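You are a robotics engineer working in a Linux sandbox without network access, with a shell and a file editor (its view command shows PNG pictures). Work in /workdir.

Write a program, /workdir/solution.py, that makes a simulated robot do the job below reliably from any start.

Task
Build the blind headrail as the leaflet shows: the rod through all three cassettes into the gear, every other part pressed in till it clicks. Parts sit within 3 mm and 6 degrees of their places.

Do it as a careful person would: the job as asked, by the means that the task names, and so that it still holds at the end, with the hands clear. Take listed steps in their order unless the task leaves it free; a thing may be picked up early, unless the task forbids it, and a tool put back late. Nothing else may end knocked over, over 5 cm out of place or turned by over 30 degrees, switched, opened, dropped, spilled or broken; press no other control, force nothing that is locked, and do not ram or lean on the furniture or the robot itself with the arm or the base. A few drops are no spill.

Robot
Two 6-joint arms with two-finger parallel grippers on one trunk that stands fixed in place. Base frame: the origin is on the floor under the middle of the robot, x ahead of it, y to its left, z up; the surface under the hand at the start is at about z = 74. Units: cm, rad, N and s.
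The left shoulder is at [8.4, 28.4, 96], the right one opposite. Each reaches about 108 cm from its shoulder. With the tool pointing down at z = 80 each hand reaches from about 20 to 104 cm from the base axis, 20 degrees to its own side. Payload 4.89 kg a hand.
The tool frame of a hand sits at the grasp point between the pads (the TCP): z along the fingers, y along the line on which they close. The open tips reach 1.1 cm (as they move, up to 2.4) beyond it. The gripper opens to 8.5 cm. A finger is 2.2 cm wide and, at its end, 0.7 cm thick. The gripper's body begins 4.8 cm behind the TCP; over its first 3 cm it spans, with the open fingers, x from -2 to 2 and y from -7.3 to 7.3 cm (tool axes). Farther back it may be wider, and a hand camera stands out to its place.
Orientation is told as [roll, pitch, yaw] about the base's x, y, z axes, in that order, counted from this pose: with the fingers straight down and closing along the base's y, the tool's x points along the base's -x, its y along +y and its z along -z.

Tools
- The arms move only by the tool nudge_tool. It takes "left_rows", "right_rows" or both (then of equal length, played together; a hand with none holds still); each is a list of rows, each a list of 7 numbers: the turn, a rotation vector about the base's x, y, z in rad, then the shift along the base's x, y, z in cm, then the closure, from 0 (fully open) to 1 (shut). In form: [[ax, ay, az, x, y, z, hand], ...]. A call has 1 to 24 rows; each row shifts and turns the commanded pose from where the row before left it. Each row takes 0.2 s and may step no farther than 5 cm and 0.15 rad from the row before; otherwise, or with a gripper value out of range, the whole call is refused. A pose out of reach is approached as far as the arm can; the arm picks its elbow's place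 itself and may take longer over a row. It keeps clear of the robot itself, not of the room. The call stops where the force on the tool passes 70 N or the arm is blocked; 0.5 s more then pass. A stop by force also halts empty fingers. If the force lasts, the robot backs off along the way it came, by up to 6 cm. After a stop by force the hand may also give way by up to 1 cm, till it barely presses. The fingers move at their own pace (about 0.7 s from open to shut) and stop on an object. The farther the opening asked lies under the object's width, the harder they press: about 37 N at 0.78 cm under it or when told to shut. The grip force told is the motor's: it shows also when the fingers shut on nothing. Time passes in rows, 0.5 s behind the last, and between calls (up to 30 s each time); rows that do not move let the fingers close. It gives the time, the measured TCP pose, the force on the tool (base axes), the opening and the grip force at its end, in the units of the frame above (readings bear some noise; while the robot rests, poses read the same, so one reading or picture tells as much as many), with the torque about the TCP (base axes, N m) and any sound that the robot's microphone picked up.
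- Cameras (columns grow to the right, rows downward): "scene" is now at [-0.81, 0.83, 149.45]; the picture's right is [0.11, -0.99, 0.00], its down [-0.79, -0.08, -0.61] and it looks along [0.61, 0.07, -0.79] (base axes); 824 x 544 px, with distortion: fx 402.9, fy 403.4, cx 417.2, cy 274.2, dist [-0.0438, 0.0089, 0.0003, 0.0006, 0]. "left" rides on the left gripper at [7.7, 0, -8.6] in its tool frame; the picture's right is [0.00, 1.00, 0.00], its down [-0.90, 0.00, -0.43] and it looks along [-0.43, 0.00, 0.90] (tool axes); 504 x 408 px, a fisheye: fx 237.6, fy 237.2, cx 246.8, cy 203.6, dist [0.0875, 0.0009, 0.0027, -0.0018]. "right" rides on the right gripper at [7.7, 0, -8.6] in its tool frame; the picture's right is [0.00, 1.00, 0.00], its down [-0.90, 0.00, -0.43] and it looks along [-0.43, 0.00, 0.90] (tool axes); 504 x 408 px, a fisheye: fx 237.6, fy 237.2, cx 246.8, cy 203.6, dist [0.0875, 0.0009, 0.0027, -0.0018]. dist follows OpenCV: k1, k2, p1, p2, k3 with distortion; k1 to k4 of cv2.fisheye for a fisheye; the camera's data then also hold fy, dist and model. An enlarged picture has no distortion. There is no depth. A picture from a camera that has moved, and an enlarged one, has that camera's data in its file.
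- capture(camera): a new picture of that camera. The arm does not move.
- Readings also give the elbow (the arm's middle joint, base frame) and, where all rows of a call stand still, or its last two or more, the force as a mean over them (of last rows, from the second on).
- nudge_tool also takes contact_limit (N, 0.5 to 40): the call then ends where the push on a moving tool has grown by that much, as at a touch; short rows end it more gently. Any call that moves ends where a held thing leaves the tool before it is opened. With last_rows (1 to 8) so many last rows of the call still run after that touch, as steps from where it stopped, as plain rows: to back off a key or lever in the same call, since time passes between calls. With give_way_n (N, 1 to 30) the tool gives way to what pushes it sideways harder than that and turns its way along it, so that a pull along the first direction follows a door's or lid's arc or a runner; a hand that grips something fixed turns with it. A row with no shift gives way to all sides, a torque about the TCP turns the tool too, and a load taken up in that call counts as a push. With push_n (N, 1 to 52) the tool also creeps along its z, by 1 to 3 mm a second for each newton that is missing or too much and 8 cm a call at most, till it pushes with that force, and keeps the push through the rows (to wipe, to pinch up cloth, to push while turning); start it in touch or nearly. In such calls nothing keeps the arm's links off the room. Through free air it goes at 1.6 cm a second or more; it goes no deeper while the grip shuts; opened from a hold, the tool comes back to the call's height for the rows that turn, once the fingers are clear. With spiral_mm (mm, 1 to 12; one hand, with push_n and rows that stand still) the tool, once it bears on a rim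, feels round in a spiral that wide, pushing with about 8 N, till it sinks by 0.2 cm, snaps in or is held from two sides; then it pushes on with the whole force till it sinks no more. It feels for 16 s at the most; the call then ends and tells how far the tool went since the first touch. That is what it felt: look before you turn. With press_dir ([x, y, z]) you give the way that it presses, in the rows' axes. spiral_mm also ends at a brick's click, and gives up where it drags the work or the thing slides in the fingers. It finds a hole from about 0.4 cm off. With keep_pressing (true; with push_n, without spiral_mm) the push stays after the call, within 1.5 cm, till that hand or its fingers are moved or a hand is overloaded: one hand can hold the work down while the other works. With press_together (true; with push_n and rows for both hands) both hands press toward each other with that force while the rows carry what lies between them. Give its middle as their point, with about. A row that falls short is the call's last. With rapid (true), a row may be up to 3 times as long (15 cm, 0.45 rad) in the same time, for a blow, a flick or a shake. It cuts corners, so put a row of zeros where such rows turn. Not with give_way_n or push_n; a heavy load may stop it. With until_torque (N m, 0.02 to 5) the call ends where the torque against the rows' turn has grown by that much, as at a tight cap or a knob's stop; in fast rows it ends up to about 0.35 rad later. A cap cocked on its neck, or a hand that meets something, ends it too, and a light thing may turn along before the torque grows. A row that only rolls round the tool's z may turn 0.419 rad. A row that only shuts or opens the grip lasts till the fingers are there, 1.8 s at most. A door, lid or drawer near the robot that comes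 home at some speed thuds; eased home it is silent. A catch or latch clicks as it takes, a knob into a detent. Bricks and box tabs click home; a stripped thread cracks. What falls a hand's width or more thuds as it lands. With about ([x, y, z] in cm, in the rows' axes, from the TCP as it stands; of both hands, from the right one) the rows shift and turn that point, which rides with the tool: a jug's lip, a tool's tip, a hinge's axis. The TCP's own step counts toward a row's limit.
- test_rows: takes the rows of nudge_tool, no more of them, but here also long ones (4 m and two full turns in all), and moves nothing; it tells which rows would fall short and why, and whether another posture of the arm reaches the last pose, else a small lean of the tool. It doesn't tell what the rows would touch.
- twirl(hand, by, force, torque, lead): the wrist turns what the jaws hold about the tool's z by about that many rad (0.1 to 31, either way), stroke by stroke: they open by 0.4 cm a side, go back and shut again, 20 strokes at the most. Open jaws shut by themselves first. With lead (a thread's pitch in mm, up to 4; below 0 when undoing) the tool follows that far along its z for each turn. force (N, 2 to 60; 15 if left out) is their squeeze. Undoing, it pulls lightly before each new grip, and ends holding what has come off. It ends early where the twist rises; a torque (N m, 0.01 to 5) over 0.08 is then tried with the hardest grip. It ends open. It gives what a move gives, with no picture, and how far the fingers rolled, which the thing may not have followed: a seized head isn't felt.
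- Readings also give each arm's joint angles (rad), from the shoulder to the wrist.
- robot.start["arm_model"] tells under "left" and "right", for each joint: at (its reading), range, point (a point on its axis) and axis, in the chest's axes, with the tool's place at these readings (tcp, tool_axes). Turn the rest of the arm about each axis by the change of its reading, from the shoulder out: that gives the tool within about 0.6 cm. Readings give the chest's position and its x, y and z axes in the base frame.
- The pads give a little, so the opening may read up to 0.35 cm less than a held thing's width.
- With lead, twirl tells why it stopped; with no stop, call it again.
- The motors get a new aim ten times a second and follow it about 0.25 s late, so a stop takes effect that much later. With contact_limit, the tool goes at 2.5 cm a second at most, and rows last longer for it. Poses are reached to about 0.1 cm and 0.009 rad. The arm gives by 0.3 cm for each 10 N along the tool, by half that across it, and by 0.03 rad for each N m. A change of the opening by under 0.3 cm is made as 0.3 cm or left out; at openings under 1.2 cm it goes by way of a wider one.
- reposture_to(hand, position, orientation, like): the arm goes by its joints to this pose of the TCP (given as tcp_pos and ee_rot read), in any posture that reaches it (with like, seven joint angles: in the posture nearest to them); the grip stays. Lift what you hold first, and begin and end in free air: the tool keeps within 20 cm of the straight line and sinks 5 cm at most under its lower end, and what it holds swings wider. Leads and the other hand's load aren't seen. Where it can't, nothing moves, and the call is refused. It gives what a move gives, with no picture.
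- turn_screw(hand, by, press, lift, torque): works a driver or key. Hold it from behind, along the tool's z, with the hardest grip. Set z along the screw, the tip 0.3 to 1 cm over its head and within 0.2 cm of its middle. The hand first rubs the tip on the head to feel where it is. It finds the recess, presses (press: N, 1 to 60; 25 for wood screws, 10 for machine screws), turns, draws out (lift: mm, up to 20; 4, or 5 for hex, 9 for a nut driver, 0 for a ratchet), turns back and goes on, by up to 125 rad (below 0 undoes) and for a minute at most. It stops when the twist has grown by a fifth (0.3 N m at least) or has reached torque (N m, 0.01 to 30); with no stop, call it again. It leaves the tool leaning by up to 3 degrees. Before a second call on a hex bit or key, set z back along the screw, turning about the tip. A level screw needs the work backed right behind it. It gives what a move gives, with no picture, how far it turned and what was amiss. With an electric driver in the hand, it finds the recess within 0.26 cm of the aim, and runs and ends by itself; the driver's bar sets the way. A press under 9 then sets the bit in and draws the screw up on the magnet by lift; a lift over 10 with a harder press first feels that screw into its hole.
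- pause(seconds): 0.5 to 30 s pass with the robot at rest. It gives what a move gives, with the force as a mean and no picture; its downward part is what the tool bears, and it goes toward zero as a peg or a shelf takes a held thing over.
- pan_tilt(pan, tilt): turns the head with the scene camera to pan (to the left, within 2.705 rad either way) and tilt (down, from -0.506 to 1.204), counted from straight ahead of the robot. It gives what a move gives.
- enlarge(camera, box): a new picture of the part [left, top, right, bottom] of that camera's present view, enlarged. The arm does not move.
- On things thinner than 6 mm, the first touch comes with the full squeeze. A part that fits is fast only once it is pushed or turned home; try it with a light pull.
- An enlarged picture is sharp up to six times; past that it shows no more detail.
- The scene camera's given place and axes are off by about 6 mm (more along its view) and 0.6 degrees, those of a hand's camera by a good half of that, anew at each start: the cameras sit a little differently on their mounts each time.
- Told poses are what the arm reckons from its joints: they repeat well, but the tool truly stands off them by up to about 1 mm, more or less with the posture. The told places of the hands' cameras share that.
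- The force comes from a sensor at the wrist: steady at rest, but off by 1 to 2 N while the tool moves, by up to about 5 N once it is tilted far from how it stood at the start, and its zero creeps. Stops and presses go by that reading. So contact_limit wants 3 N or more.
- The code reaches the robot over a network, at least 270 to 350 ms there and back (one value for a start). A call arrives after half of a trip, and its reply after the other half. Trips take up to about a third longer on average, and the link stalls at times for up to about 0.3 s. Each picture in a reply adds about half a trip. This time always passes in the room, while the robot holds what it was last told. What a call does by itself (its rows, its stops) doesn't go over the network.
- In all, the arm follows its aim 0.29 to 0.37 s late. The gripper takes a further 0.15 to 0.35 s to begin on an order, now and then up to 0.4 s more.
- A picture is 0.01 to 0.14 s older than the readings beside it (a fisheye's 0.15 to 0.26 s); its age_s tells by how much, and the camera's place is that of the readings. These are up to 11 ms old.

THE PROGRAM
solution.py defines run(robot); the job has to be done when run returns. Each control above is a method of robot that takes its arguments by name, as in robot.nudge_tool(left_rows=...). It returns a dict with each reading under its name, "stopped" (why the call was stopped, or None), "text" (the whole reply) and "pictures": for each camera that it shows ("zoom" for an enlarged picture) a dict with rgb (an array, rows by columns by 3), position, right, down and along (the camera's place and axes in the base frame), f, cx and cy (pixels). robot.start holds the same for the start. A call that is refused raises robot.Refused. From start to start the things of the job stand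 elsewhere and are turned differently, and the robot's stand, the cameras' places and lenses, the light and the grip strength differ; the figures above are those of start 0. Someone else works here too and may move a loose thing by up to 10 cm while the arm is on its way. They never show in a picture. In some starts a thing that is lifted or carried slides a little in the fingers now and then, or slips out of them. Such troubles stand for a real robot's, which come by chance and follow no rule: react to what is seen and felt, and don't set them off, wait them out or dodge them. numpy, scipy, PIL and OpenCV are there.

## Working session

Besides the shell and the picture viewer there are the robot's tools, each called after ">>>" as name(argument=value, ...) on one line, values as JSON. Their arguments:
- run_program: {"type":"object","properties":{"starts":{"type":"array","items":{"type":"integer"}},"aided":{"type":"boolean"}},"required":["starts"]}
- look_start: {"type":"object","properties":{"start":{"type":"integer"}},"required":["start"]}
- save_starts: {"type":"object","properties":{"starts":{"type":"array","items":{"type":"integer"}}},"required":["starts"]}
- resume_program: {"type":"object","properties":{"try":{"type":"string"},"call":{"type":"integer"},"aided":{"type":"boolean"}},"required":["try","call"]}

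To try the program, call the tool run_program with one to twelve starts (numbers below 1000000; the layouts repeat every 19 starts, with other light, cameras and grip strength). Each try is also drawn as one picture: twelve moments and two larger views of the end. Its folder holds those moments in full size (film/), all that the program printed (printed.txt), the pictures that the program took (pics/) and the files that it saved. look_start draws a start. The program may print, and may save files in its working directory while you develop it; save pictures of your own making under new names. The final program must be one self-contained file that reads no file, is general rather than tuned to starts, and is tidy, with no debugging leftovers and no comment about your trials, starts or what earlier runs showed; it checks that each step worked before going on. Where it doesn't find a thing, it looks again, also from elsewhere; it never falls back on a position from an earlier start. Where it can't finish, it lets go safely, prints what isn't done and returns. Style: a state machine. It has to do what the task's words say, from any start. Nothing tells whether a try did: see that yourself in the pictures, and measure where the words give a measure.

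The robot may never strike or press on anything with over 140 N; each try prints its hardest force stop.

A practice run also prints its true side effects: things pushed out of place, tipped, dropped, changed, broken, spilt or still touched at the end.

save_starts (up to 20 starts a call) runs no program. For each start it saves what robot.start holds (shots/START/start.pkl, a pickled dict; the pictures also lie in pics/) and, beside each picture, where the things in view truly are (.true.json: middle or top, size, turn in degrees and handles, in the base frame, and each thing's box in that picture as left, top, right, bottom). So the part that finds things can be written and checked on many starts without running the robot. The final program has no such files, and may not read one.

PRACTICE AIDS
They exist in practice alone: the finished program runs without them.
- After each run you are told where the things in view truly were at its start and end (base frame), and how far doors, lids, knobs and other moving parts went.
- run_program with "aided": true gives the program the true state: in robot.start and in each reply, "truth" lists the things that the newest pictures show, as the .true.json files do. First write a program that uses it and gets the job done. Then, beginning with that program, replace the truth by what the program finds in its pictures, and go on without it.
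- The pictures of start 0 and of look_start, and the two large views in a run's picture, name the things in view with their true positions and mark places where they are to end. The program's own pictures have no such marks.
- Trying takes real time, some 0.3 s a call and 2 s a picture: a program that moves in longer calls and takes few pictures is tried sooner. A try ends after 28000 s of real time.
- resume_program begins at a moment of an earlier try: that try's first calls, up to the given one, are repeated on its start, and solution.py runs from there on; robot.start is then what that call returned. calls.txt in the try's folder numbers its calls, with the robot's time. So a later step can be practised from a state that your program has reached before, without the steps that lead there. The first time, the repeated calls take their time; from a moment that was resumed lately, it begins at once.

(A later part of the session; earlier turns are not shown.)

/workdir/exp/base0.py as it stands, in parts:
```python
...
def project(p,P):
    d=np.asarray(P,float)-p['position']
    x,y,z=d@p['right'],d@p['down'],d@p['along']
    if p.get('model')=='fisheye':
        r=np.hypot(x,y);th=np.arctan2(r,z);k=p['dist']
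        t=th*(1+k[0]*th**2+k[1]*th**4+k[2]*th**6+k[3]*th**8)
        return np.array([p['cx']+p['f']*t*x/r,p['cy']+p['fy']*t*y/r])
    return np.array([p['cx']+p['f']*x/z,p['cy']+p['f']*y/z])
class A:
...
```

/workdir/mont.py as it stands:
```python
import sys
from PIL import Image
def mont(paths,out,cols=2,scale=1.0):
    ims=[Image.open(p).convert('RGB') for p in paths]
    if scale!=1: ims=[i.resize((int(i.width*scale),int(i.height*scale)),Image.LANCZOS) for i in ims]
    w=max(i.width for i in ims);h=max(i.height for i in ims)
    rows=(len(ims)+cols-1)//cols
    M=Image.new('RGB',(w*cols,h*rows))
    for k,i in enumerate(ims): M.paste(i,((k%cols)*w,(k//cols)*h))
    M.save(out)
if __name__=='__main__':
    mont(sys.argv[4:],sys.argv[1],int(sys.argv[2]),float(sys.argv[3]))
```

View /tmp/a.png

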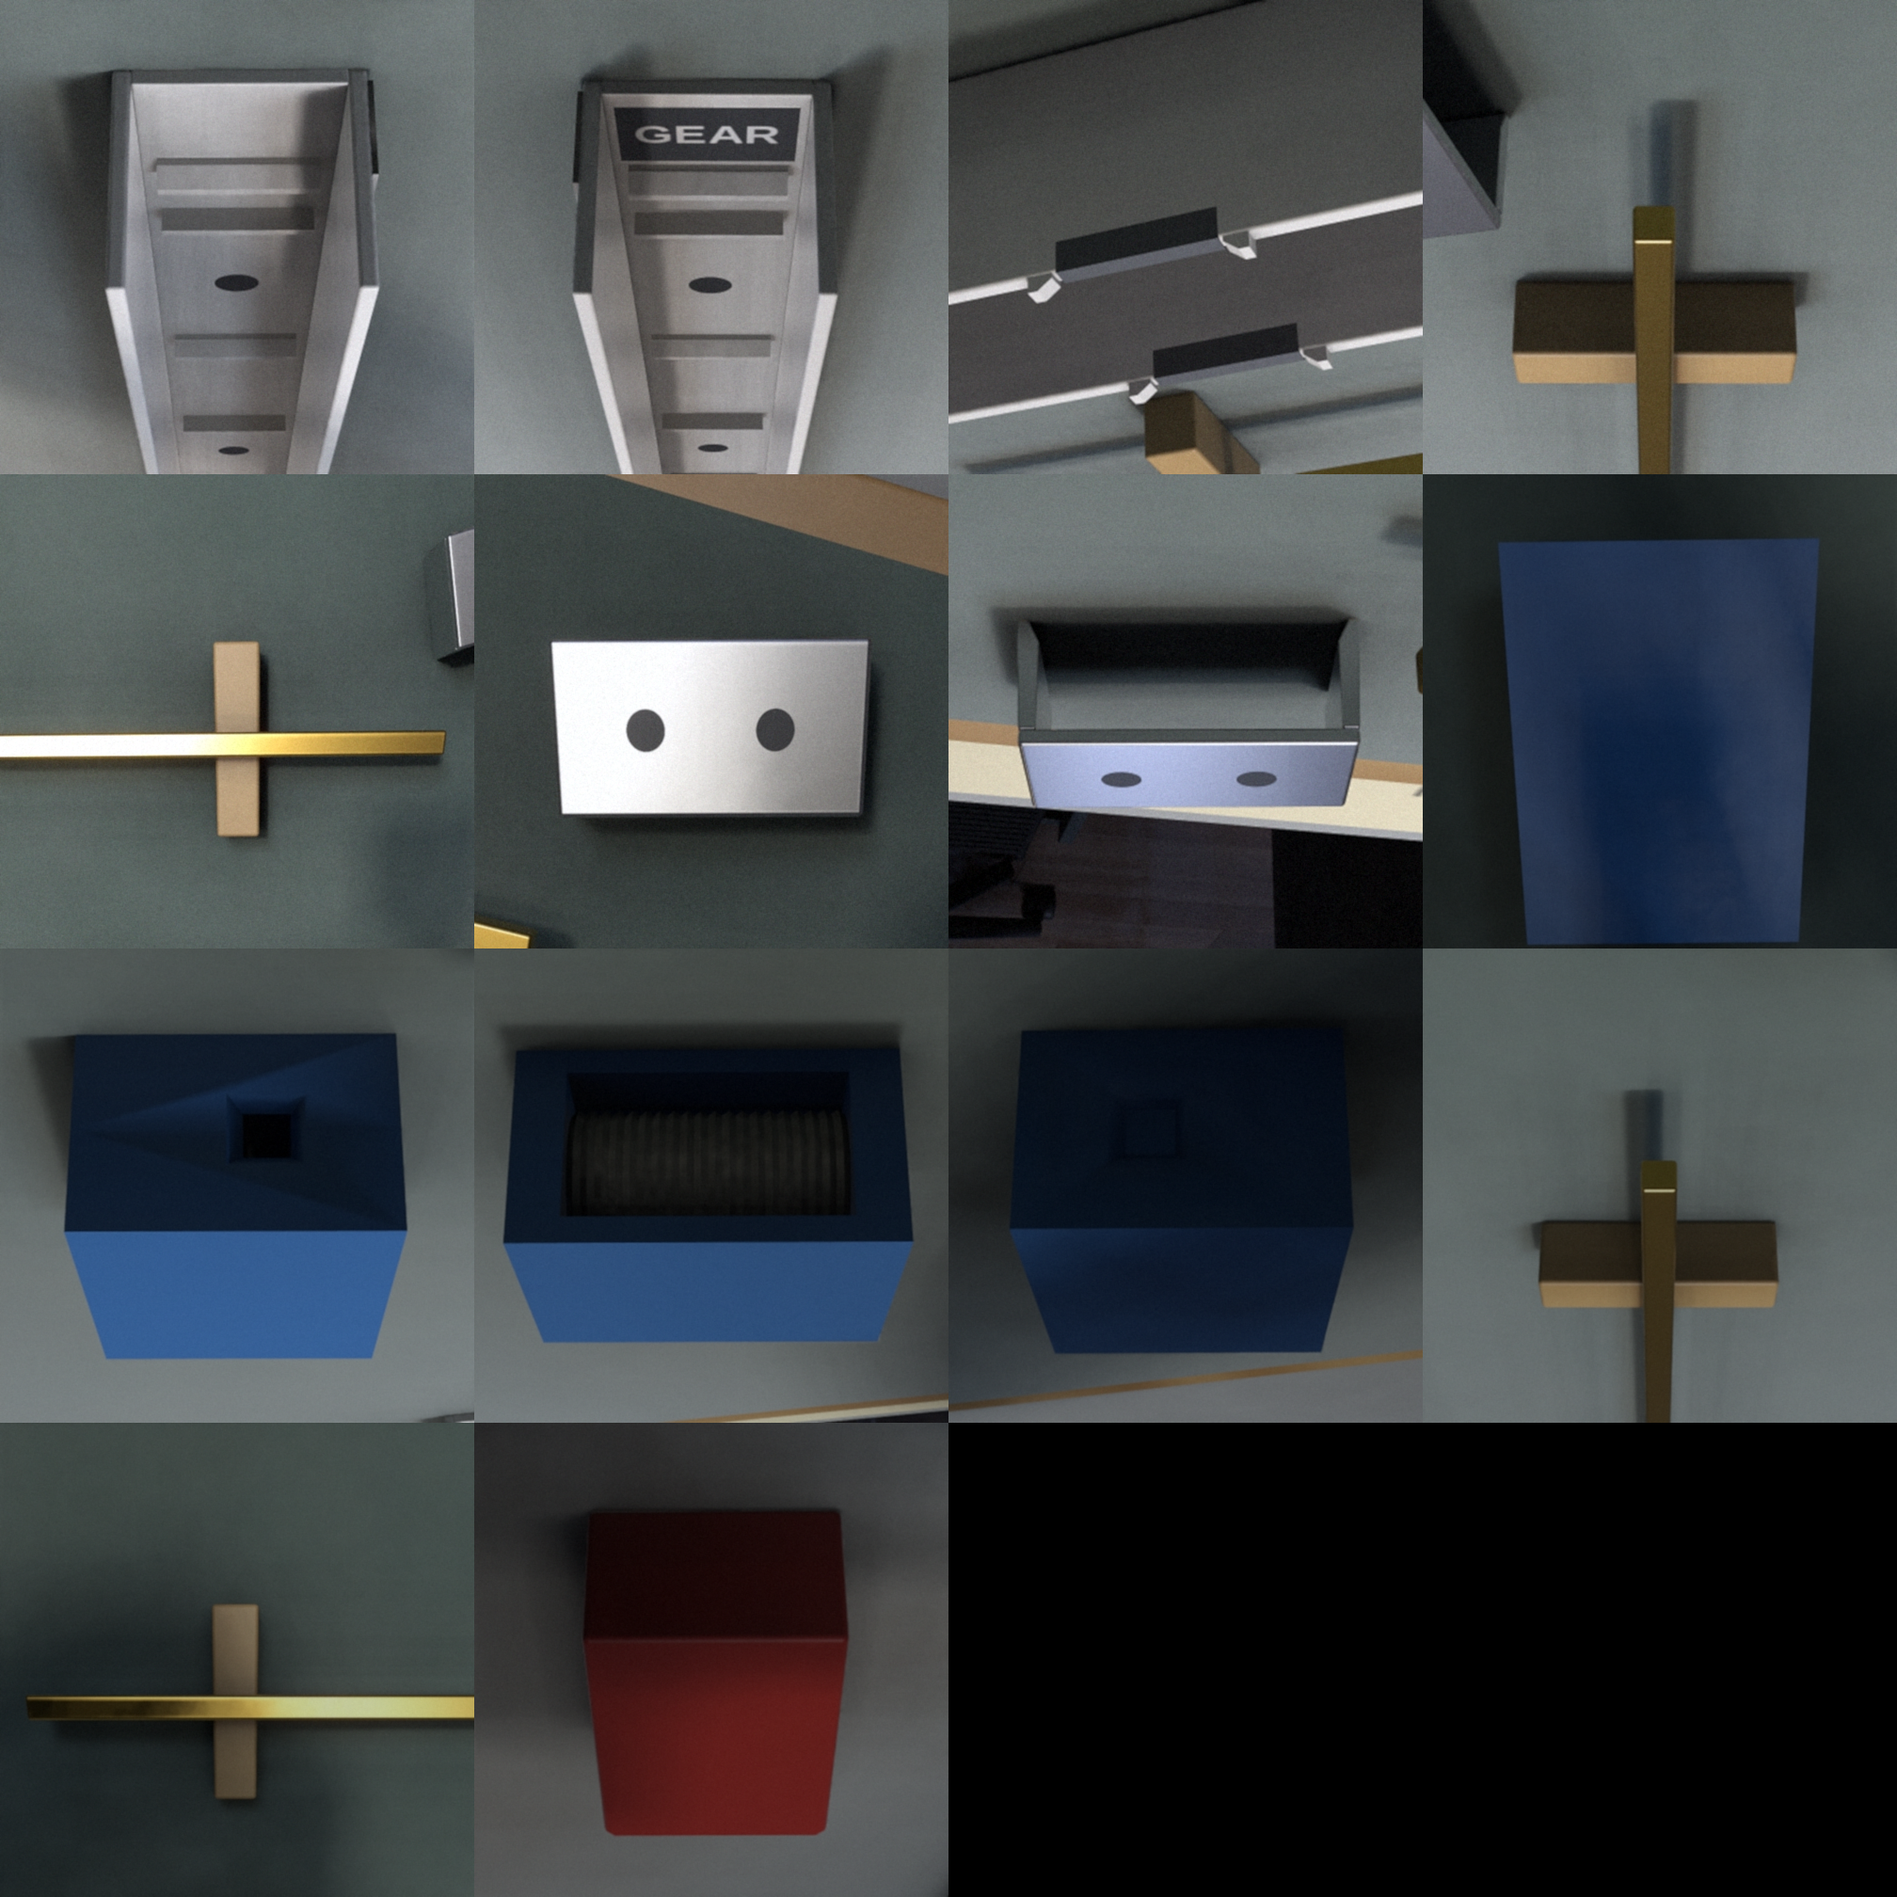

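```bash
cd /workdir; cat > /tmp/e.py <<'E'
import pickle,cv2,numpy as np
L=pickle.load(open('runs/007_start1/log.pkl','rb'))
out=[]
for e in L:
    if e['tag']=='cas':
        im=cv2.GaussianBlur(e['pic']['rgb'].astype(np.float32),(0,0),1.2)
        out.append(np.clip(im*5,0,255).astype(np.uint8)[40:330])
cv2.imwrite('/tmp/a.png',cv2.resize(np.hstack([out[1],out[3]])[...,::-1],None,fx=1.4,fy=1.4))
E
python3 /tmp/e.py
```

```text
(no output)
```

View /tmp/a.png

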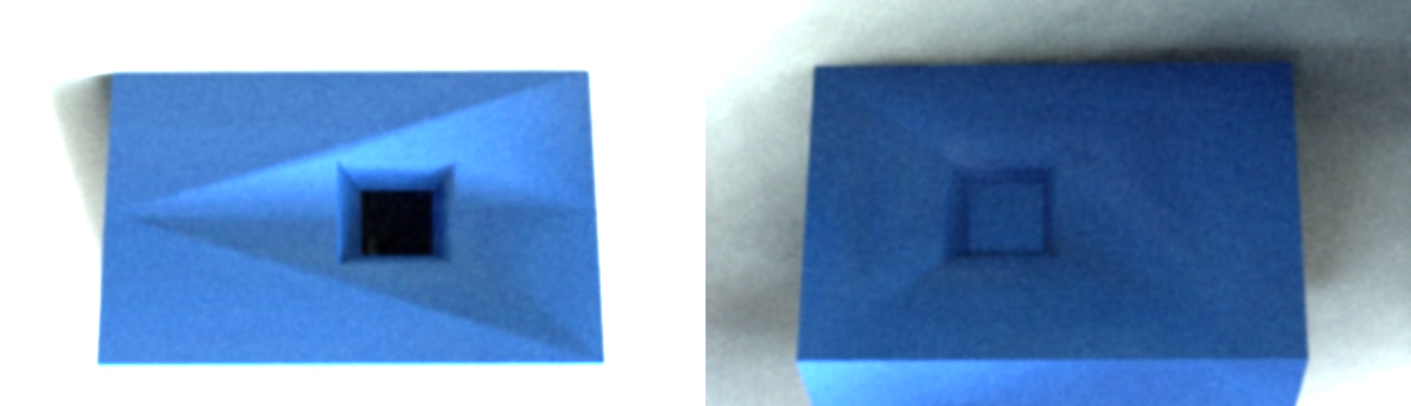

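```bash
cd /workdir; mkdir -p src
cat > src/a_geom.py <<'E'
import itertools
from dataclasses import dataclass, field

import cv2
import numpy as np
from scipy.optimize import least_squares
from scipy.spatial.transform import Rotation

# ----------------------------------------------------------------------------------------------
# Geometry. A pose is a 4 x 4 matrix; lengths are in cm.
# ----------------------------------------------------------------------------------------------

X, Y, Z = np.eye(3)


def pose(R=None, p=None):
    T = np.eye(4)
    if R is not None:
        T[:3, :3] = R
    if p is not None:
        T[:3, 3] = p
    return T


def rot(axis, degrees):
    return Rotation.from_rotvec(np.asarray(axis, float) * np.radians(degrees)).as_matrix()


def rotvec(R):
    return Rotation.from_matrix(R[:3, :3]).as_rotvec()


def twist(v):
    """The pose for a shift v[:3] and a rotation vector v[3:]."""
    return pose(cv2.Rodrigues(np.array(v[3:6], float))[0], v[:3])


def inv(T):
    return pose(T[:3, :3].T, -T[:3, :3].T @ T[:3, 3])


def apply(T, points):
    return np.asarray(points, float) @ T[:3, :3].T + T[:3, 3]


def shifted(T, d):
    return pose(T[:3, :3], T[:3, 3] + d)


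def unit(v):
    v = np.asarray(v, float)
    return v / np.maximum(np.linalg.norm(v, axis=-1, keepdims=True), 1e-9)


def angle(a, b):
    """The angle between two directions, in degrees."""
    return float(np.degrees(np.arccos(np.clip(unit(a) @ unit(b), -1, 1))))


def heading(v):
    return float(np.degrees(np.arctan2(v[1], v[0])))


def turn_between(A, B):
    """The angle between two orientations, in degrees."""
    return float(np.degrees(np.linalg.norm(rotvec(A[:3, :3].T @ B[:3, :3]))))


def aligning(a, b):
    """The least rotation that takes direction a to direction b."""
    return rot(unit(np.cross(a, b)), angle(a, b))


def corners(box):
    return np.array(list(itertools.product(*zip(*box))), float)


def box_distance(points, T, box):
    """The signed distance of points from a box (low corner, high corner) at pose T."""
    low, high = np.asarray(box, float)
    q = np.abs(apply(inv(T), points) - (low + high) / 2) - (high - low) / 2
    return np.linalg.norm(np.maximum(q, 0), axis=-1) + np.minimum(q.max(-1), 0)


def hidden_by(eye, points, boxes, shrink=0.03):
    """Which points are hidden from the eye by one of the boxes (all in one frame)."""
    hidden = np.zeros(len(points), bool)
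    ray = points - eye
    ray = np.where(np.abs(ray) < 1e-9, 1e-9, ray)
    for low, high in boxes:
        a = (np.add(low, shrink) - eye) / ray
        b = (np.subtract(high, shrink) - eye) / ray
        enter, leave = np.minimum(a, b).max(1), np.maximum(a, b).min(1)
        hidden |= (enter < leave) & (enter < 1) & (leave > 0)
    return hidden

E
cat > src/b_shape.py <<'E'

# ----------------------------------------------------------------------------------------------
# Shapes: solid boxes, and points along the edges and marks that a camera can see.
# ----------------------------------------------------------------------------------------------

class Shape:
    """Each edge point has a tangent, the normals of its two faces and a rounding radius."""

    def __init__(self, spacing=0.2):
        self.spacing = spacing
        self.boxes = []
        self.samples = np.zeros((0, 13))

    def add(self, points, tangents, face_a, face_b, radius=0.0):
        n = len(points)
        columns = [np.broadcast_to(c, (n, 3)) for c in (points, tangents, face_a, face_b)]
        self.samples = np.vstack([self.samples, np.hstack(columns + [np.full((n, 1), radius)])])

    def line(self, a, b, face_a, face_b=None, radius=0.0):
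        a, b = np.array(a, float), np.array(b, float)
        n = max(1, round(np.linalg.norm(b - a) / self.spacing))
        points = a + (np.arange(n)[:, None] + 0.5) / n * (b - a)
        self.add(points, unit(b - a), face_a, face_a if face_b is None else face_b, radius)

    def box(self, low, high, radius=0.0, edges=True):
        self.boxes.append((np.add(low, radius), np.subtract(high, radius)))
        span = np.array(self.boxes[-1])
        for along in range(3 if edges else 0):
            j, k = (along + 1) % 3, (along + 2) % 3
            for side_j, side_k in itertools.product((0, 1), repeat=2):
                a, b = span.copy()
                a[j] = b[j] = span[side_j, j]
                a[k] = b[k] = span[side_k, k]
                self.line(a, b, np.eye(3)[j] * (2 * side_j - 1), np.eye(3)[k] * (2 * side_k - 1),
                          radius)

    def circle(self, centre, normal, radius):
        u = np.roll(normal, 1)
        v = np.cross(normal, u)
        t = np.linspace(0, 2 * np.pi, max(12, round(6.3 * radius / self.spacing)), False)[:, None]
        self.add(centre + radius * (np.cos(t) * u + np.sin(t) * v),
                 np.cos(t) * v - np.sin(t) * u, normal, normal)

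    def rectangle(self, centre, normal, half_u, half_v):
        ring = [np.add(centre, a * np.array(half_u) + b * np.array(half_v))
                for a, b in ((1, 1), (1, -1), (-1, -1), (-1, 1))]
        for a, b in zip(ring, ring[1:] + ring[:1]):
            self.line(a, b, normal)

    def seen_from(self, eye):
        """The edge points and tangents that show from a point in the shape's frame."""
        points, tangents, face_a, face_b, radius = np.split(self.samples, [3, 6, 9, 12], axis=1)
        sight = unit(eye - points)
        a, b = (sight * face_a).sum(1), (sight * face_b).sum(1)
        shows = np.where(radius[:, 0] > 0, a * b < 0, np.maximum(a, b) > 0.12)
        shows &= np.abs((sight * tangents).sum(1)) < 0.97
        outward = unit(np.cross(tangents, sight))
        outward *= np.sign((outward * (face_a + face_b)).sum(1, keepdims=True))
        points = (points + radius * outward)[shows]
        free = ~hidden_by(eye, points, self.boxes)
        return points[free], tangents[shows][free]

E
cat > src/c_view.py <<'E'

# ----------------------------------------------------------------------------------------------
# Pictures, and fitting a shape's edges to them.
# ----------------------------------------------------------------------------------------------

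def camera_pose(picture):
    axes = np.column_stack([picture[k] for k in ("right", "down", "along")])
    return pose(Rotation.from_matrix(axes).as_matrix(), picture["position"])


def sample(image, uv):
    uv = uv.astype(np.float32)
    flat = uv.reshape(-1, uv.shape[-2], 2)
    values = cv2.remap(image, flat[..., 0], flat[..., 1], cv2.INTER_LINEAR)
    return values.reshape(uv.shape[:-1] + image.shape[2:])


class View:
    """An enlarged (pinhole) picture. blinds are (pose, boxes) of things that hide others."""

    def __init__(self, picture, correction, blinds=()):
        self.rgb = np.asarray(picture["rgb"])[..., :3]
        self.told = camera_pose(picture)
        self.pose = self.told @ correction
        self.f = picture["f"]
        self.centre = np.array([picture["cx"], picture["cy"]]) - 0.5
        self.size = np.array(self.rgb.shape[1::-1])
        self.blinds = list(blinds)
        self.log = cv2.GaussianBlur(np.log(self.rgb.astype(np.float32) + 14), (0, 0), 1.1)
        self.gradient = [cv2.Sobel(self.log, cv2.CV_32F, *d, scale=1 / 8) for d in ((1, 0), (0, 1))]
        self.noise = float(np.median(np.linalg.norm(self.gradient[0], axis=2))) + 1e-4

    @property
    def eye(self):
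        return self.pose[:3, 3]

    def project(self, points, camera=None):
        q = apply(inv(self.pose if camera is None else camera), points)
        return self.centre + self.f * q[..., :2] / np.maximum(q[..., 2:], 1e-3)

    def rays(self, uv):
        xy = (np.asarray(uv, float) - self.centre) / self.f
        return np.concatenate([xy, np.ones_like(xy[..., :1])], -1) @ self.pose[:3, :3].T

    def on_plane(self, uv, z):
        rays = self.rays(uv)
        return self.eye + rays * ((z - self.eye[2]) / rays[..., 2:])

    def scale(self, point):
        """Pixels per cm at a point."""
        return self.f / max((point - self.eye) @ self.pose[:3, 2], 1.0)

    def shows(self, points, border=3):
        uv = self.project(points)
        free = ((uv > border) & (uv < self.size - 1 - border)).all(-1)
        for T, boxes in self.blinds:
            free &= ~hidden_by(apply(inv(T), self.eye), apply(inv(T), points), boxes, 0.0)
        return free

    def edges(self, shape, T, border=3):
        """The visible edge points of a shape: own coordinates, pixels and normals in the picture."""
        points, tangents = shape.seen_from(apply(inv(T), self.eye))
        free = self.shows(apply(T, points), border)
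        points, tangents = points[free], tangents[free]
        uv = self.project(apply(T, points))
        along = unit(self.project(apply(T, points + 0.02 * tangents)) - uv)
        return points, uv, along[:, ::-1] * (1, -1)

    def contrast(self, uv, normals, offsets):
        """The gradient across each edge point, in units of the noise, at offsets along its normal."""
        along = normals[:, ::-1] * (1, -1)
        line = uv[:, None] + offsets[None, :, None] * normals[:, None]
        total = 0
        for step in (-2.5, 0, 2.5):
            at = line + step * along[:, None]
            total = total + sum(sample(g, at) * normals[:, None, k:k + 1]
                                for k, g in enumerate(self.gradient))
        return np.linalg.norm(total, axis=2) / (3 * self.noise)


@dataclass
class Matches:
    """Edge points of a shape, and the lines on which a view shows them."""
    view: View
    points: np.ndarray
    uv: np.ndarray
    normals: np.ndarray
    weights: np.ndarray

    def misses(self, T, camera=None):
        return ((self.view.project(apply(T, self.points), camera) - self.uv) * self.normals).sum(1)


def evidence(contrast):
    """From 0 for noise to 1 for a clear edge."""
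    return contrast ** 2 / (contrast ** 2 + 9.0)


def match(view, shape, T, reach):
    """Finds for each edge point the best edge within reach (cm)."""
    points, uv, normals = view.edges(shape, T)
    if len(points) < 4:
        return None
    half = int(np.clip(reach * view.scale(apply(T, points.mean(0))), 2, 30)) + 1
    offsets = np.arange(-half, half + 1.0)
    contrast = view.contrast(uv, normals, offsets)
    inner = contrast[:, 1:-1]
    peaks = (inner >= contrast[:, :-2]) & (inner > contrast[:, 2:])
    merit = peaks * evidence(inner) * inner ** 0.2 * np.exp(-0.9 * (offsets[1:-1] / half) ** 2)
    rows, best = np.arange(len(uv)), merit.argmax(1)
    a, b, c = (contrast[rows, best + k] for k in range(3))
    found = offsets[best + 1] + np.clip((a - c) / np.minimum(2 * (a - 2 * b + c), -1e-6), -0.5, 0.5)
    return Matches(view, points, uv + found[:, None] * normals, normals,
                   evidence(b) * peaks[rows, best])


def refine(views, shape, T, spread, reaches=(0.4, 0.25, 0.15, 0.08), frame=None):
    """Fits a pose. spread: how far it may go along (cm) and about (rad) the axes of frame."""
    axes = np.eye(3) if frame is None else frame[:3, :3]
    spread = np.asarray(spread, float)

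    def moved(v):
        v = v * spread
        return pose(cv2.Rodrigues(axes @ v[3:])[0] @ T[:3, :3], T[:3, 3] + axes @ v[:3])

    v = np.zeros(6)
    for reach in reaches:
        found = [m for m in (match(view, shape, moved(v), reach) for view in views) if m]
        if not found:
            break
        soft = np.concatenate([np.full(len(m.uv), max(0.7, reach * m.view.scale(T[:3, 3]) / 4))
                               for m in found])
        weights = np.concatenate([m.weights for m in found]) / soft ** 2 / 4

        def misses(v):
            at = moved(v)
            return np.concatenate([m.misses(at) for m in found])

        now = misses(v)
        slope = np.column_stack([(misses(v + 1e-2 * e) - now) / 1e-2 for e in np.eye(6)])
        step = np.zeros(6)
        for _ in range(4):
            w = weights / (1 + ((now + slope @ step) / soft) ** 2) ** 2
            step = -np.linalg.solve((slope.T * w) @ slope + np.eye(6), (slope.T * w) @ now + v)
        v = v + step
    return moved(v)


def support(views, shape, T):
    """The share of the shape's visible edge points that lie on an edge in the views."""
    values = []
    for view in views:
        points, uv, normals = view.edges(shape, T)
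        if len(uv) >= 4:
            step = max(1.0, 0.03 * view.scale(apply(T, points.mean(0))))
            contrast = view.contrast(uv, normals, step * np.array([-1.0, 0, 1, -4, 4]))
            on, beside = contrast[:, :3].max(1), contrast[:, 3:].min(1)
            values.append(evidence(np.maximum(on - beside, 0)))
    values = np.concatenate(values) if values else np.zeros(0)
    return float(values.sum() / (len(values) + 10))

E
cat > dev.py <<'E'
import glob,pickle,json,os
_src=''.join(open(f).read() for f in sorted(glob.glob('/workdir/src/[a-y]_*.py')))
exec(compile(_src,'src','exec'))
np.set_printoptions(precision=3,suppress=True,linewidth=170)
def draw(view,items,gain=None):
    im=view.rgb.astype(np.float32)
    if gain is None: gain=min(3,110/max(im.mean(),1))
    im=np.clip(im*gain,0,255).astype(np.uint8).copy()
    for k,(shape,T) in enumerate(items):
        _,uv,_=view.edges(shape,T)
        for u in uv: cv2.circle(im,(int(round(u[0]*16)),int(round(u[1]*16))),14,[(255,0,0),(0,255,0),(255,255,0),(255,0,255)][k%4],-1,cv2.LINE_AA,4)
    return im
def show(ims,cols=3,path='/tmp/a.png',scale=1):
    if scale!=1: ims=[cv2.resize(i,None,fx=scale,fy=scale,interpolation=cv2.INTER_AREA) for i in ims]
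    h=max(i.shape[0] for i in ims);w=max(i.shape[1] for i in ims);cols=min(cols,len(ims))
    M=np.zeros((h*((len(ims)+cols-1)//cols),w*cols,3),np.uint8)
    for k,i in enumerate(ims):
        if i.ndim==2: i=np.dstack([i]*3)
        M[k//cols*h:k//cols*h+i.shape[0],k%cols*w:k%cols*w+i.shape[1]]=i
    cv2.imwrite(path,M[...,::-1])
E
cat > /tmp/e.py <<'E'
exec(open('/workdir/dev.py').read())
R0=np.diag([-1.,1,-1])
for s in range(0,19,3):
    d=pickle.load(open(f'shots/{s}/start.pkl','rb'))
    for h in('left','right'):
        T=pose(Rotation.from_euler('xyz',d[h+'_ee_rot']).as_matrix()@R0,d[h+'_tcp_pos'])
        M=inv(T)@camera_pose(d['pictures'][h]);p=d['pictures'][h]
        print(s,h,M[:3,3],M[:3,2],M[:3,0],p['f'],p['cx'],p['cy'],p['dist'],d[h+'_tcp_pos'],d[h+'_ee_rot'])
L=pickle.load(open('runs/007_start1/log.pkl','rb'))
for e in L[:24:2]:
    M=inv(pose(e['pose'][1],e['pose'][0]))@camera_pose(e['pic']);print(e['cam'],M[:3,3],M[:3,2],M[:3,0],e['box'],e['pic']['f'],e['pic']['cx'],e['pic']['cy'])
E
python3 /tmp/e.py
```

```text
0 left [ 7.86  0.   -8.63] [-0.431  0.     0.902] [0.001 1.    0.   ] 237.6 246.8 203.6 [ 0.087  0.001  0.003 -0.002] [70.1, 39.77, 103.4] [0.0, 0.0, 0.0]
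0 right [ 7.7   0.01 -8.51] [-0.43   0.001  0.903] [ 0.001  1.    -0.001] 237.6 246.8 203.6 [ 0.087  0.001  0.003 -0.002] [53.41, -17.0, 106.74] [0.0, 0.0, 0.0]
3 left [ 7.88  0.   -8.61] [-0.432 -0.     0.902] [-0.001  1.    -0.   ] 237.6 246.8 203.6 [ 0.087  0.001  0.003 -0.002] [49.35, 34.73, 103.35] [0.0, 0.0, 0.0]
3 right [ 7.66  0.07 -8.51] [-0.432 -0.001  0.902] [-0.001  1.     0.001] 237.6 246.8 203.6 [ 0.087  0.001  0.003 -0.002] [58.22, -14.77, 105.46] [0.0, 0.0, 0.0]
6 left [ 7.89   0.016 -8.64 ] [-0.431  0.001  0.903] [-0.002  1.    -0.002] 237.6 246.8 203.6 [ 0.087  0.001  0.003 -0.002] [51.88, 21.43, 103.57] [0.0, 0.0, 0.002]
6 right [ 7.66  0.   -8.54] [-0.43   0.001  0.903] [-0.     1.    -0.002] 237.6 246.8 203.6 [ 0.087  0.001  0.003 -0.002] [60.83, -34.77, 104.12] [0.0, 0.0, 0.0]
9 left [ 7.853 -0.021 -8.606] [-0.429  0.     0.903] [-0.002  1.    -0.001] 237.6 246.8 203.6 [ 0.087  0.001  0.003 -0.002] [67.93, 23.22, 102.44] [-0.002, -0.002, 0.002]
9 right [ 7.7   0.05 -8.52] [-0.43  -0.     0.903] [-0.001  1.    -0.   ] 237.6 246.8 203.6 [ 0.087  0.001  0.003 -0.002] [56.39, -36.99, 100.07] [0.0, 0.0, 0.0]
12 left [ 7.86 -0.01 -8.6 ] [-0.431 -0.001  0.902] [-0.     1.     0.001] 237.6 246.8 203.6 [ 0.087  0.001  0.003 -0.002] [49.3, 26.69, 110.0] [0.0, 0.0, 0.0]
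12 right [ 7.69  0.03 -8.51] [-0.432 -0.     0.902] [-0.  1.  0.] 237.6 246.8 203.6 [ 0.087  0.001  0.003 -0.002] [63.01, -19.58, 100.2] [0.0, 0.0, 0.0]
15 left [ 7.89 -0.01 -8.6 ] [-0.43   0.     0.903] [-0.001  1.    -0.   ] 237.6 246.8 203.6 [ 0.087  0.001  0.003 -0.002] [47.13, 30.38, 109.88] [0.0, 0.0, 0.0]
15 right [ 7.7   0.04 -8.51] [-0.43   0.     0.903] [-0.001  1.    -0.001] 237.6 246.8 203.6 [ 0.087  0.001  0.003 -0.002] [58.16, -20.39, 106.72] [0.0, 0.0, 0.0]
18 left [ 7.85  0.   -8.61] [-0.432  0.     0.902] [0.002 1.    0.   ] 237.6 246.8 203.6 [ 0.087  0.001  0.003 -0.002] [67.65, 33.14, 107.3] [0.0, 0.0, 0.0]
18 right [ 7.68  0.06 -8.51] [-0.431  0.001  0.902] [0.001 1.    0.   ] 237.6 246.8 203.6 [ 0.087  0.001  0.003 -0.002] [59.85, -23.95, 110.0] [0.0, 0.0, 0.0]
left [ 7.88   0.004 -8.58 ] [-0.431 -0.001  0.902] [-0.001  1.     0.001] [176, 25, 316, 165] 684.4 254.8 615.9
left [ 7.881  0.028 -8.608] [-0.431 -0.     0.902] [-0.002  1.    -0.   ] [176, 26, 316, 166] 686.3 254.6 613.2
left [ 7.866 -0.025 -8.637] [-0.431 -0.001  0.902] [-0.001  1.     0.   ] [174, 23, 314, 163] 678.3 261.7 620.8
left [ 7.846 -0.026 -8.616] [-0.43  -0.002  0.903] [-0.002  1.     0.001] [179, 24, 319, 164] 680.6 243.9 618.1
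left [ 7.866  0.017 -8.626] [-0.431 -0.001  0.902] [-0.002  1.    -0.   ] [174, 24, 314, 164] 680.2 262.0 618.0
left [ 7.86  0.01 -8.61] [-0.43  -0.002  0.903] [-0.001  1.     0.002] [207, 161, 291, 245] 1399.6 238.4 255.4
left [ 7.878  0.041 -8.62 ] [-0.429 -0.002  0.903] [-0.002  1.     0.002] [219, 167, 289, 237] 1686.1 199.4 263.3
left [ 7.864  0.016 -8.616] [-0.431 -0.001  0.903] [-0.001  1.     0.   ] [176, 25, 316, 165] 684.4 254.8 615.9
left [ 7.859  0.011 -8.603] [-0.43  -0.001  0.903] [-0.001  1.     0.001] [212, 168, 282, 238] 1688.9 250.5 256.1
right [ 7.697  0.027 -8.513] [-0.429 -0.002  0.903] [-0.001  1.     0.002] [205, 160, 289, 244] 1401.5 250.4 261.4
right [ 7.664  0.005 -8.547] [-0.43  -0.002  0.903] [-0.003  1.     0.001] [203, 163, 287, 247] 1399.6 262.8 243.3
right [ 7.693 -0.012 -8.545] [-0.43  -0.     0.903] [-0.002  1.    -0.001] [178, 24, 318, 164] 681.6 247.5 618.3
```

```bash
cd /workdir; cat > /tmp/e.py <<'E'
exec(open('/workdir/dev.py').read())
L=pickle.load(open('runs/007_start1/log.pkl','rb'))
V=[View(e['pic'],np.eye(4)) for e in L if e['tag'] in('ch','chend')]
def chan(q):
    L2,W,t,H,F,d0,d1,d2,r=q
    s=Shape(0.2)
    for sg in(-1,1):
        lo,hi=sorted((sg*W/2,sg*(W/2-t)))
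        s.boxes.append(((-L2,lo,0),(L2,hi,H)))
    s.boxes.append(((-L2,-W/2,0),(L2,W/2,F)))
    for sg in(-1,1):
        for y in (W/2,W/2-t):
            for a,b in((-1,-7/18),(-3/18,3/18),(7/18,1)):
                n=int((b-a)*90);P=np.column_stack([np.linspace(a,b,n)*L2,np.full(n,sg*y),np.full(n,H)]);s.add(P,X,Z,Z)
        for e in(-1,1):
            n=3;s.add(np.column_stack([np.full(n,e*L2),sg*(W/2-t*np.array([.35,.5,.65])),np.full(n,H)]),Y,Z,Z)
            for y in (W/2,W/2-t):
                n=10;s.add(np.column_stack([np.full(n,e*L2),np.full(n,sg*y),np.linspace(.5,H-.3,n)]),Z,e*X,e*X)
    for e in(-1,1):
        n=12;s.add(np.column_stack([np.full(n,e*L2),np.linspace(-1.2,1.2,n),np.full(n,F)]),Y,Z,Z)
    for d in(d0,d1,d2):
        tt=np.linspace(0,2*np.pi,24,False)[:,None];s.add(np.array([d,0,F])+r*(np.cos(tt)*X+np.sin(tt)*Y),np.cos(tt)*Y-np.sin(tt)*X,Z,Z)
    return s
q=np.array([18,3.42,.25,3.15,.25,-10.4,0,10.4,.4])
T0=pose(rot(Z,-90),[56.3,8,74.9])
ims=[]
def coarse(v,s,T,R):
    P,uv,n=v.edges(s,T,R)
    g=np.arange(-R,R+1,1.0)
    c=evidence(v.contrast(uv,n,np.arange(-2*R,2*R+1.)))
    du,dv=np.meshgrid(g,g)
    k=np.rint(du[...,None]*n[:,0]+dv[...,None]*n[:,1]).astype(int)+2*R
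    sc=c[np.arange(len(uv)),k].mean(-1)
    i=np.unravel_index(sc.argmax(),sc.shape)
    d=np.array([du[i],dv[i]])/v.scale(apply(T,P.mean(0)))
    return shifted(T,v.pose[:3,:2]@d)
x=np.r_[np.zeros(6),np.zeros(6),q]
for it in range(4):
    q=x[12:];s=chan(q);T=T0@twist(x[:6]);M=[]
    for v in V:
        v.pose=v.told@twist(x[6:12])
        Tv=coarse(v,s,T,20) if it==0 else T
        Tv=refine([v],s,Tv,[.3,.3,.3,.01,.01,.01],reaches=(.15,.1,.08))
        m=match(v,s,Tv,.1 if it<2 else .06)
        idx=np.array([np.argmin(np.linalg.norm(s.samples[:,:3]-p,axis=1)) for p in m.points])
        M.append((m,idx))
    def res(x):
        s=chan(x[12:]);T=T0@twist(x[:6]);r=[]
        for m,idx in M:
            m.points=s.samples[idx,:3];r.append(m.misses(T,m.view.told@twist(x[6:12]))*np.sqrt(m.weights))
        return np.concatenate(r+[x[:6]/[.5,.5,.1,.001,.001,.01],x[6:12]/[.3,.3,.3,.005,.005,.005]])
    r=least_squares(res,x,loss='soft_l1',x_scale=np.r_[[.1]*3,[.01]*3,[.1]*3,[.01]*3,[.1]*9]);x=r.x
    print(x[:6],x[6:12],x[12:],np.median(np.abs(r.fun)))
s=chan(x[12:]);T=T0@twist(x[:6])
for v in V:
    v.pose=v.told@twist(x[6:12])
    Tv=refine([v],s,T,[.3,.3,.003,.0001,.0001,.01],reaches=(.15,.1,.08));P,_,_=v.edges(s,T);c=P.mean(0)
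    print(apply(Tv,c)-apply(T,c),rotvec(inv(T)@Tv),support([v],s,T))
pickle.dump((x,T),open('/tmp/cal.pkl','wb'))
show([draw(v,[(s,T)]) for v in V],4,scale=.8)
E
python3 /tmp/e.py
```

```text
[ 0.047 -0.045 -0.001  0.003  0.001 -0.   ] [-0.019 -0.008  0.304  0.001  0.003 -0.001] [ 17.961   3.371   0.234   2.955   0.062 -10.444   0.027  10.437   0.413] 0.3681102805761005
[ 0.047 -0.044  0.007  0.003  0.001 -0.   ] [-0.019 -0.049  0.377  0.001  0.003 -0.001] [ 17.951   3.361   0.233   2.904   0.017 -10.453   0.021  10.446   0.417] 0.3531795869622861
[ 0.048 -0.042  0.003  0.005  0.001 -0.   ] [-0.021  0.08   0.08   0.     0.003 -0.001] [ 17.986   3.397   0.235   3.09    0.164 -10.453   0.021  10.446   0.417] 0.28657742050079077
[ 0.047 -0.045  0.018  0.003  0.001 -0.   ] [-0.02  -0.003  0.297  0.001  0.003 -0.001] [ 17.962   3.372   0.234   2.94    0.047 -10.457   0.026  10.443   0.41 ] 0.35446470912239136
[ 0.003 -0.009  0.   ] [-0.     0.     0.001] 0.8610094223741047
[-0.004 -0.005  0.   ] [-0.     0.     0.002] 0.8471963796701603
[ 0.014  0.007 -0.   ] [-0.     0.     0.001] 0.8561224283699276
[-0.005  0.     0.   ] [-0.     0.     0.001] 0.855131874955206
[0.001 0.017 0.   ] [-0.     0.     0.002] 0.8971504569952102
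[ 0.002  0.001 -0.   ] [-0.     0.     0.002] 0.8550758532977306
[ 0.015 -0.002  0.   ] [-0.     0.     0.002] 0.8544781333813374
[-0.008  0.003  0.001] [-0.    -0.     0.001] 0.8536794902367615
[-0.005 -0.011  0.001] [-0.    -0.     0.001] 0.8605205631261124
[-0.002  0.009  0.   ] [-0.     0.     0.001] 0.8292957050271436
[-0.    -0.003 -0.002] [-0.     0.     0.001] 0.8899908147418761
[-0.002  0.001 -0.   ] [-0.    -0.     0.001] 0.8879920845261616
```

View /tmp/a.png

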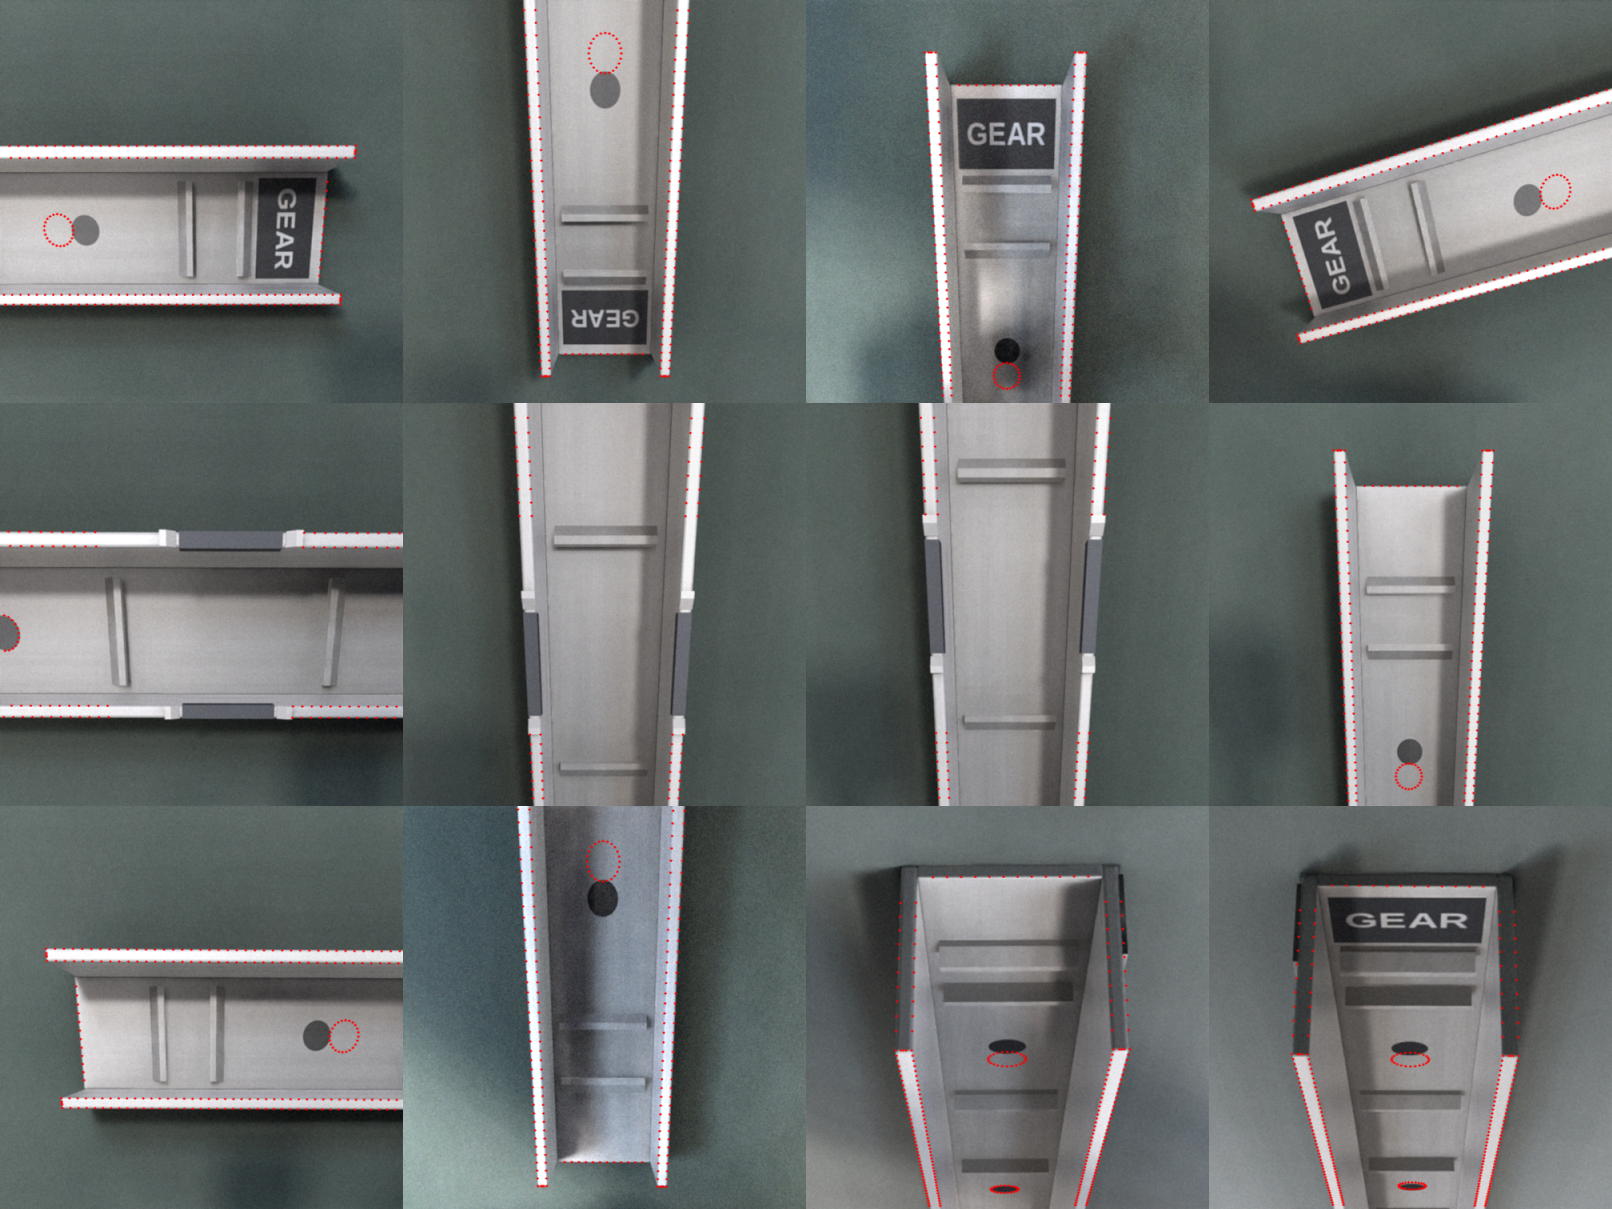

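```bash
cd /workdir; python3 - <<'E'
s=open('src/c_view.py').read()
s=s.replace('''        self.log = cv2.GaussianBlur(np.log(self.rgb.astype(np.float32) + 14), (0, 0), 1.1)
        self.gradient = [cv2.Sobel(self.log, cv2.CV_32F, *d, scale=1 / 8) for d in ((1, 0), (0, 1))]
''','''        self.smooth = cv2.GaussianBlur(self.rgb.astype(np.float32), (0, 0), 1.1)
        level = np.sqrt(cv2.GaussianBlur(self.smooth.mean(2), (0, 0), 8) + 10)[..., None]
        self.gradient = [cv2.Sobel(self.smooth, cv2.CV_32F, *d) / level for d in ((1, 0), (0, 1))]
''')
open('src/c_view.py','w').write(s)
s=open('/tmp/e.py').read()
s=s.replace('-10.4,0,10.4,.4','-11.2,0,11.2,.37').replace('3.42,.25,3.15,.25','3.4,.22,3.1,.2')
s=s.replace("    for d in(d0","        s.add(np.column_stack([np.full(n,e*L2),np.linspace(-1.5,1.5,n),np.full(n,0)]),Y,e*X,e*X)\n    for d in(d0")
s=s[:s.index('show([draw')]+'''
def rect(v,T,z,x0,x1,k=60):
    xs,ys=np.meshgrid(np.arange(x0,x1,1/k),np.arange(-2,2,1/k))
    im=sample(v.rgb,v.project(apply(T,np.dstack([xs,ys,np.full_like(xs,z)])))).copy()
    for t in np.arange(np.ceil(x0),x1,.5):
        u=int(round((t-x0)*k));cv2.line(im,(u,0),(u,12),(255,0,0))
        if t%1==0:cv2.putText(im,str(int(t)),(u-8,26),0,.4,(255,255,0))
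    return im
H,F=x[15],x[16]
show([rect(V[0],T,F,-19,-9),rect(V[8],T,F,9,19),rect(V[4],T,F,-10,0),rect(V[4],T,H,-10,0),rect(V[6],T,H,0,10),rect(V[6],T,F,0,10),rect(V[1],T,F,-19,-9),rect(V[2],T,F,-19,-9)],2)
'''
open('/tmp/e.py','w').write(s)
E
python3 /tmp/e.py | head -4
```

```text
[ 0.05  -0.049 -0.05   0.002  0.001 -0.   ] [-0.024  0.109  0.101  0.003  0.003 -0.001] [ 17.985   3.386   0.228   3.131   0.226 -11.2     0.032  11.186   0.39 ] 0.3579469581318506
[ 0.048 -0.049 -0.077  0.002  0.001 -0.   ] [-0.025  0.11   0.101  0.003  0.003 -0.001] [ 17.985   3.387   0.229   3.157   0.252 -11.195   0.035  11.189   0.39 ] 0.3454183754044262
[ 0.047 -0.049 -0.085  0.002  0.001 -0.   ] [-0.024  0.109  0.102  0.003  0.003 -0.001] [ 17.985   3.387   0.229   3.164   0.258 -11.194   0.035  11.191   0.39 ] 0.34788989047451846
[ 0.047 -0.049 -0.085  0.002  0.001 -0.   ] [-0.024  0.109  0.102  0.003  0.003 -0.001] [ 17.985   3.387   0.229   3.163   0.258 -11.194   0.035  11.191   0.39 ] 0.34664756128329166
```

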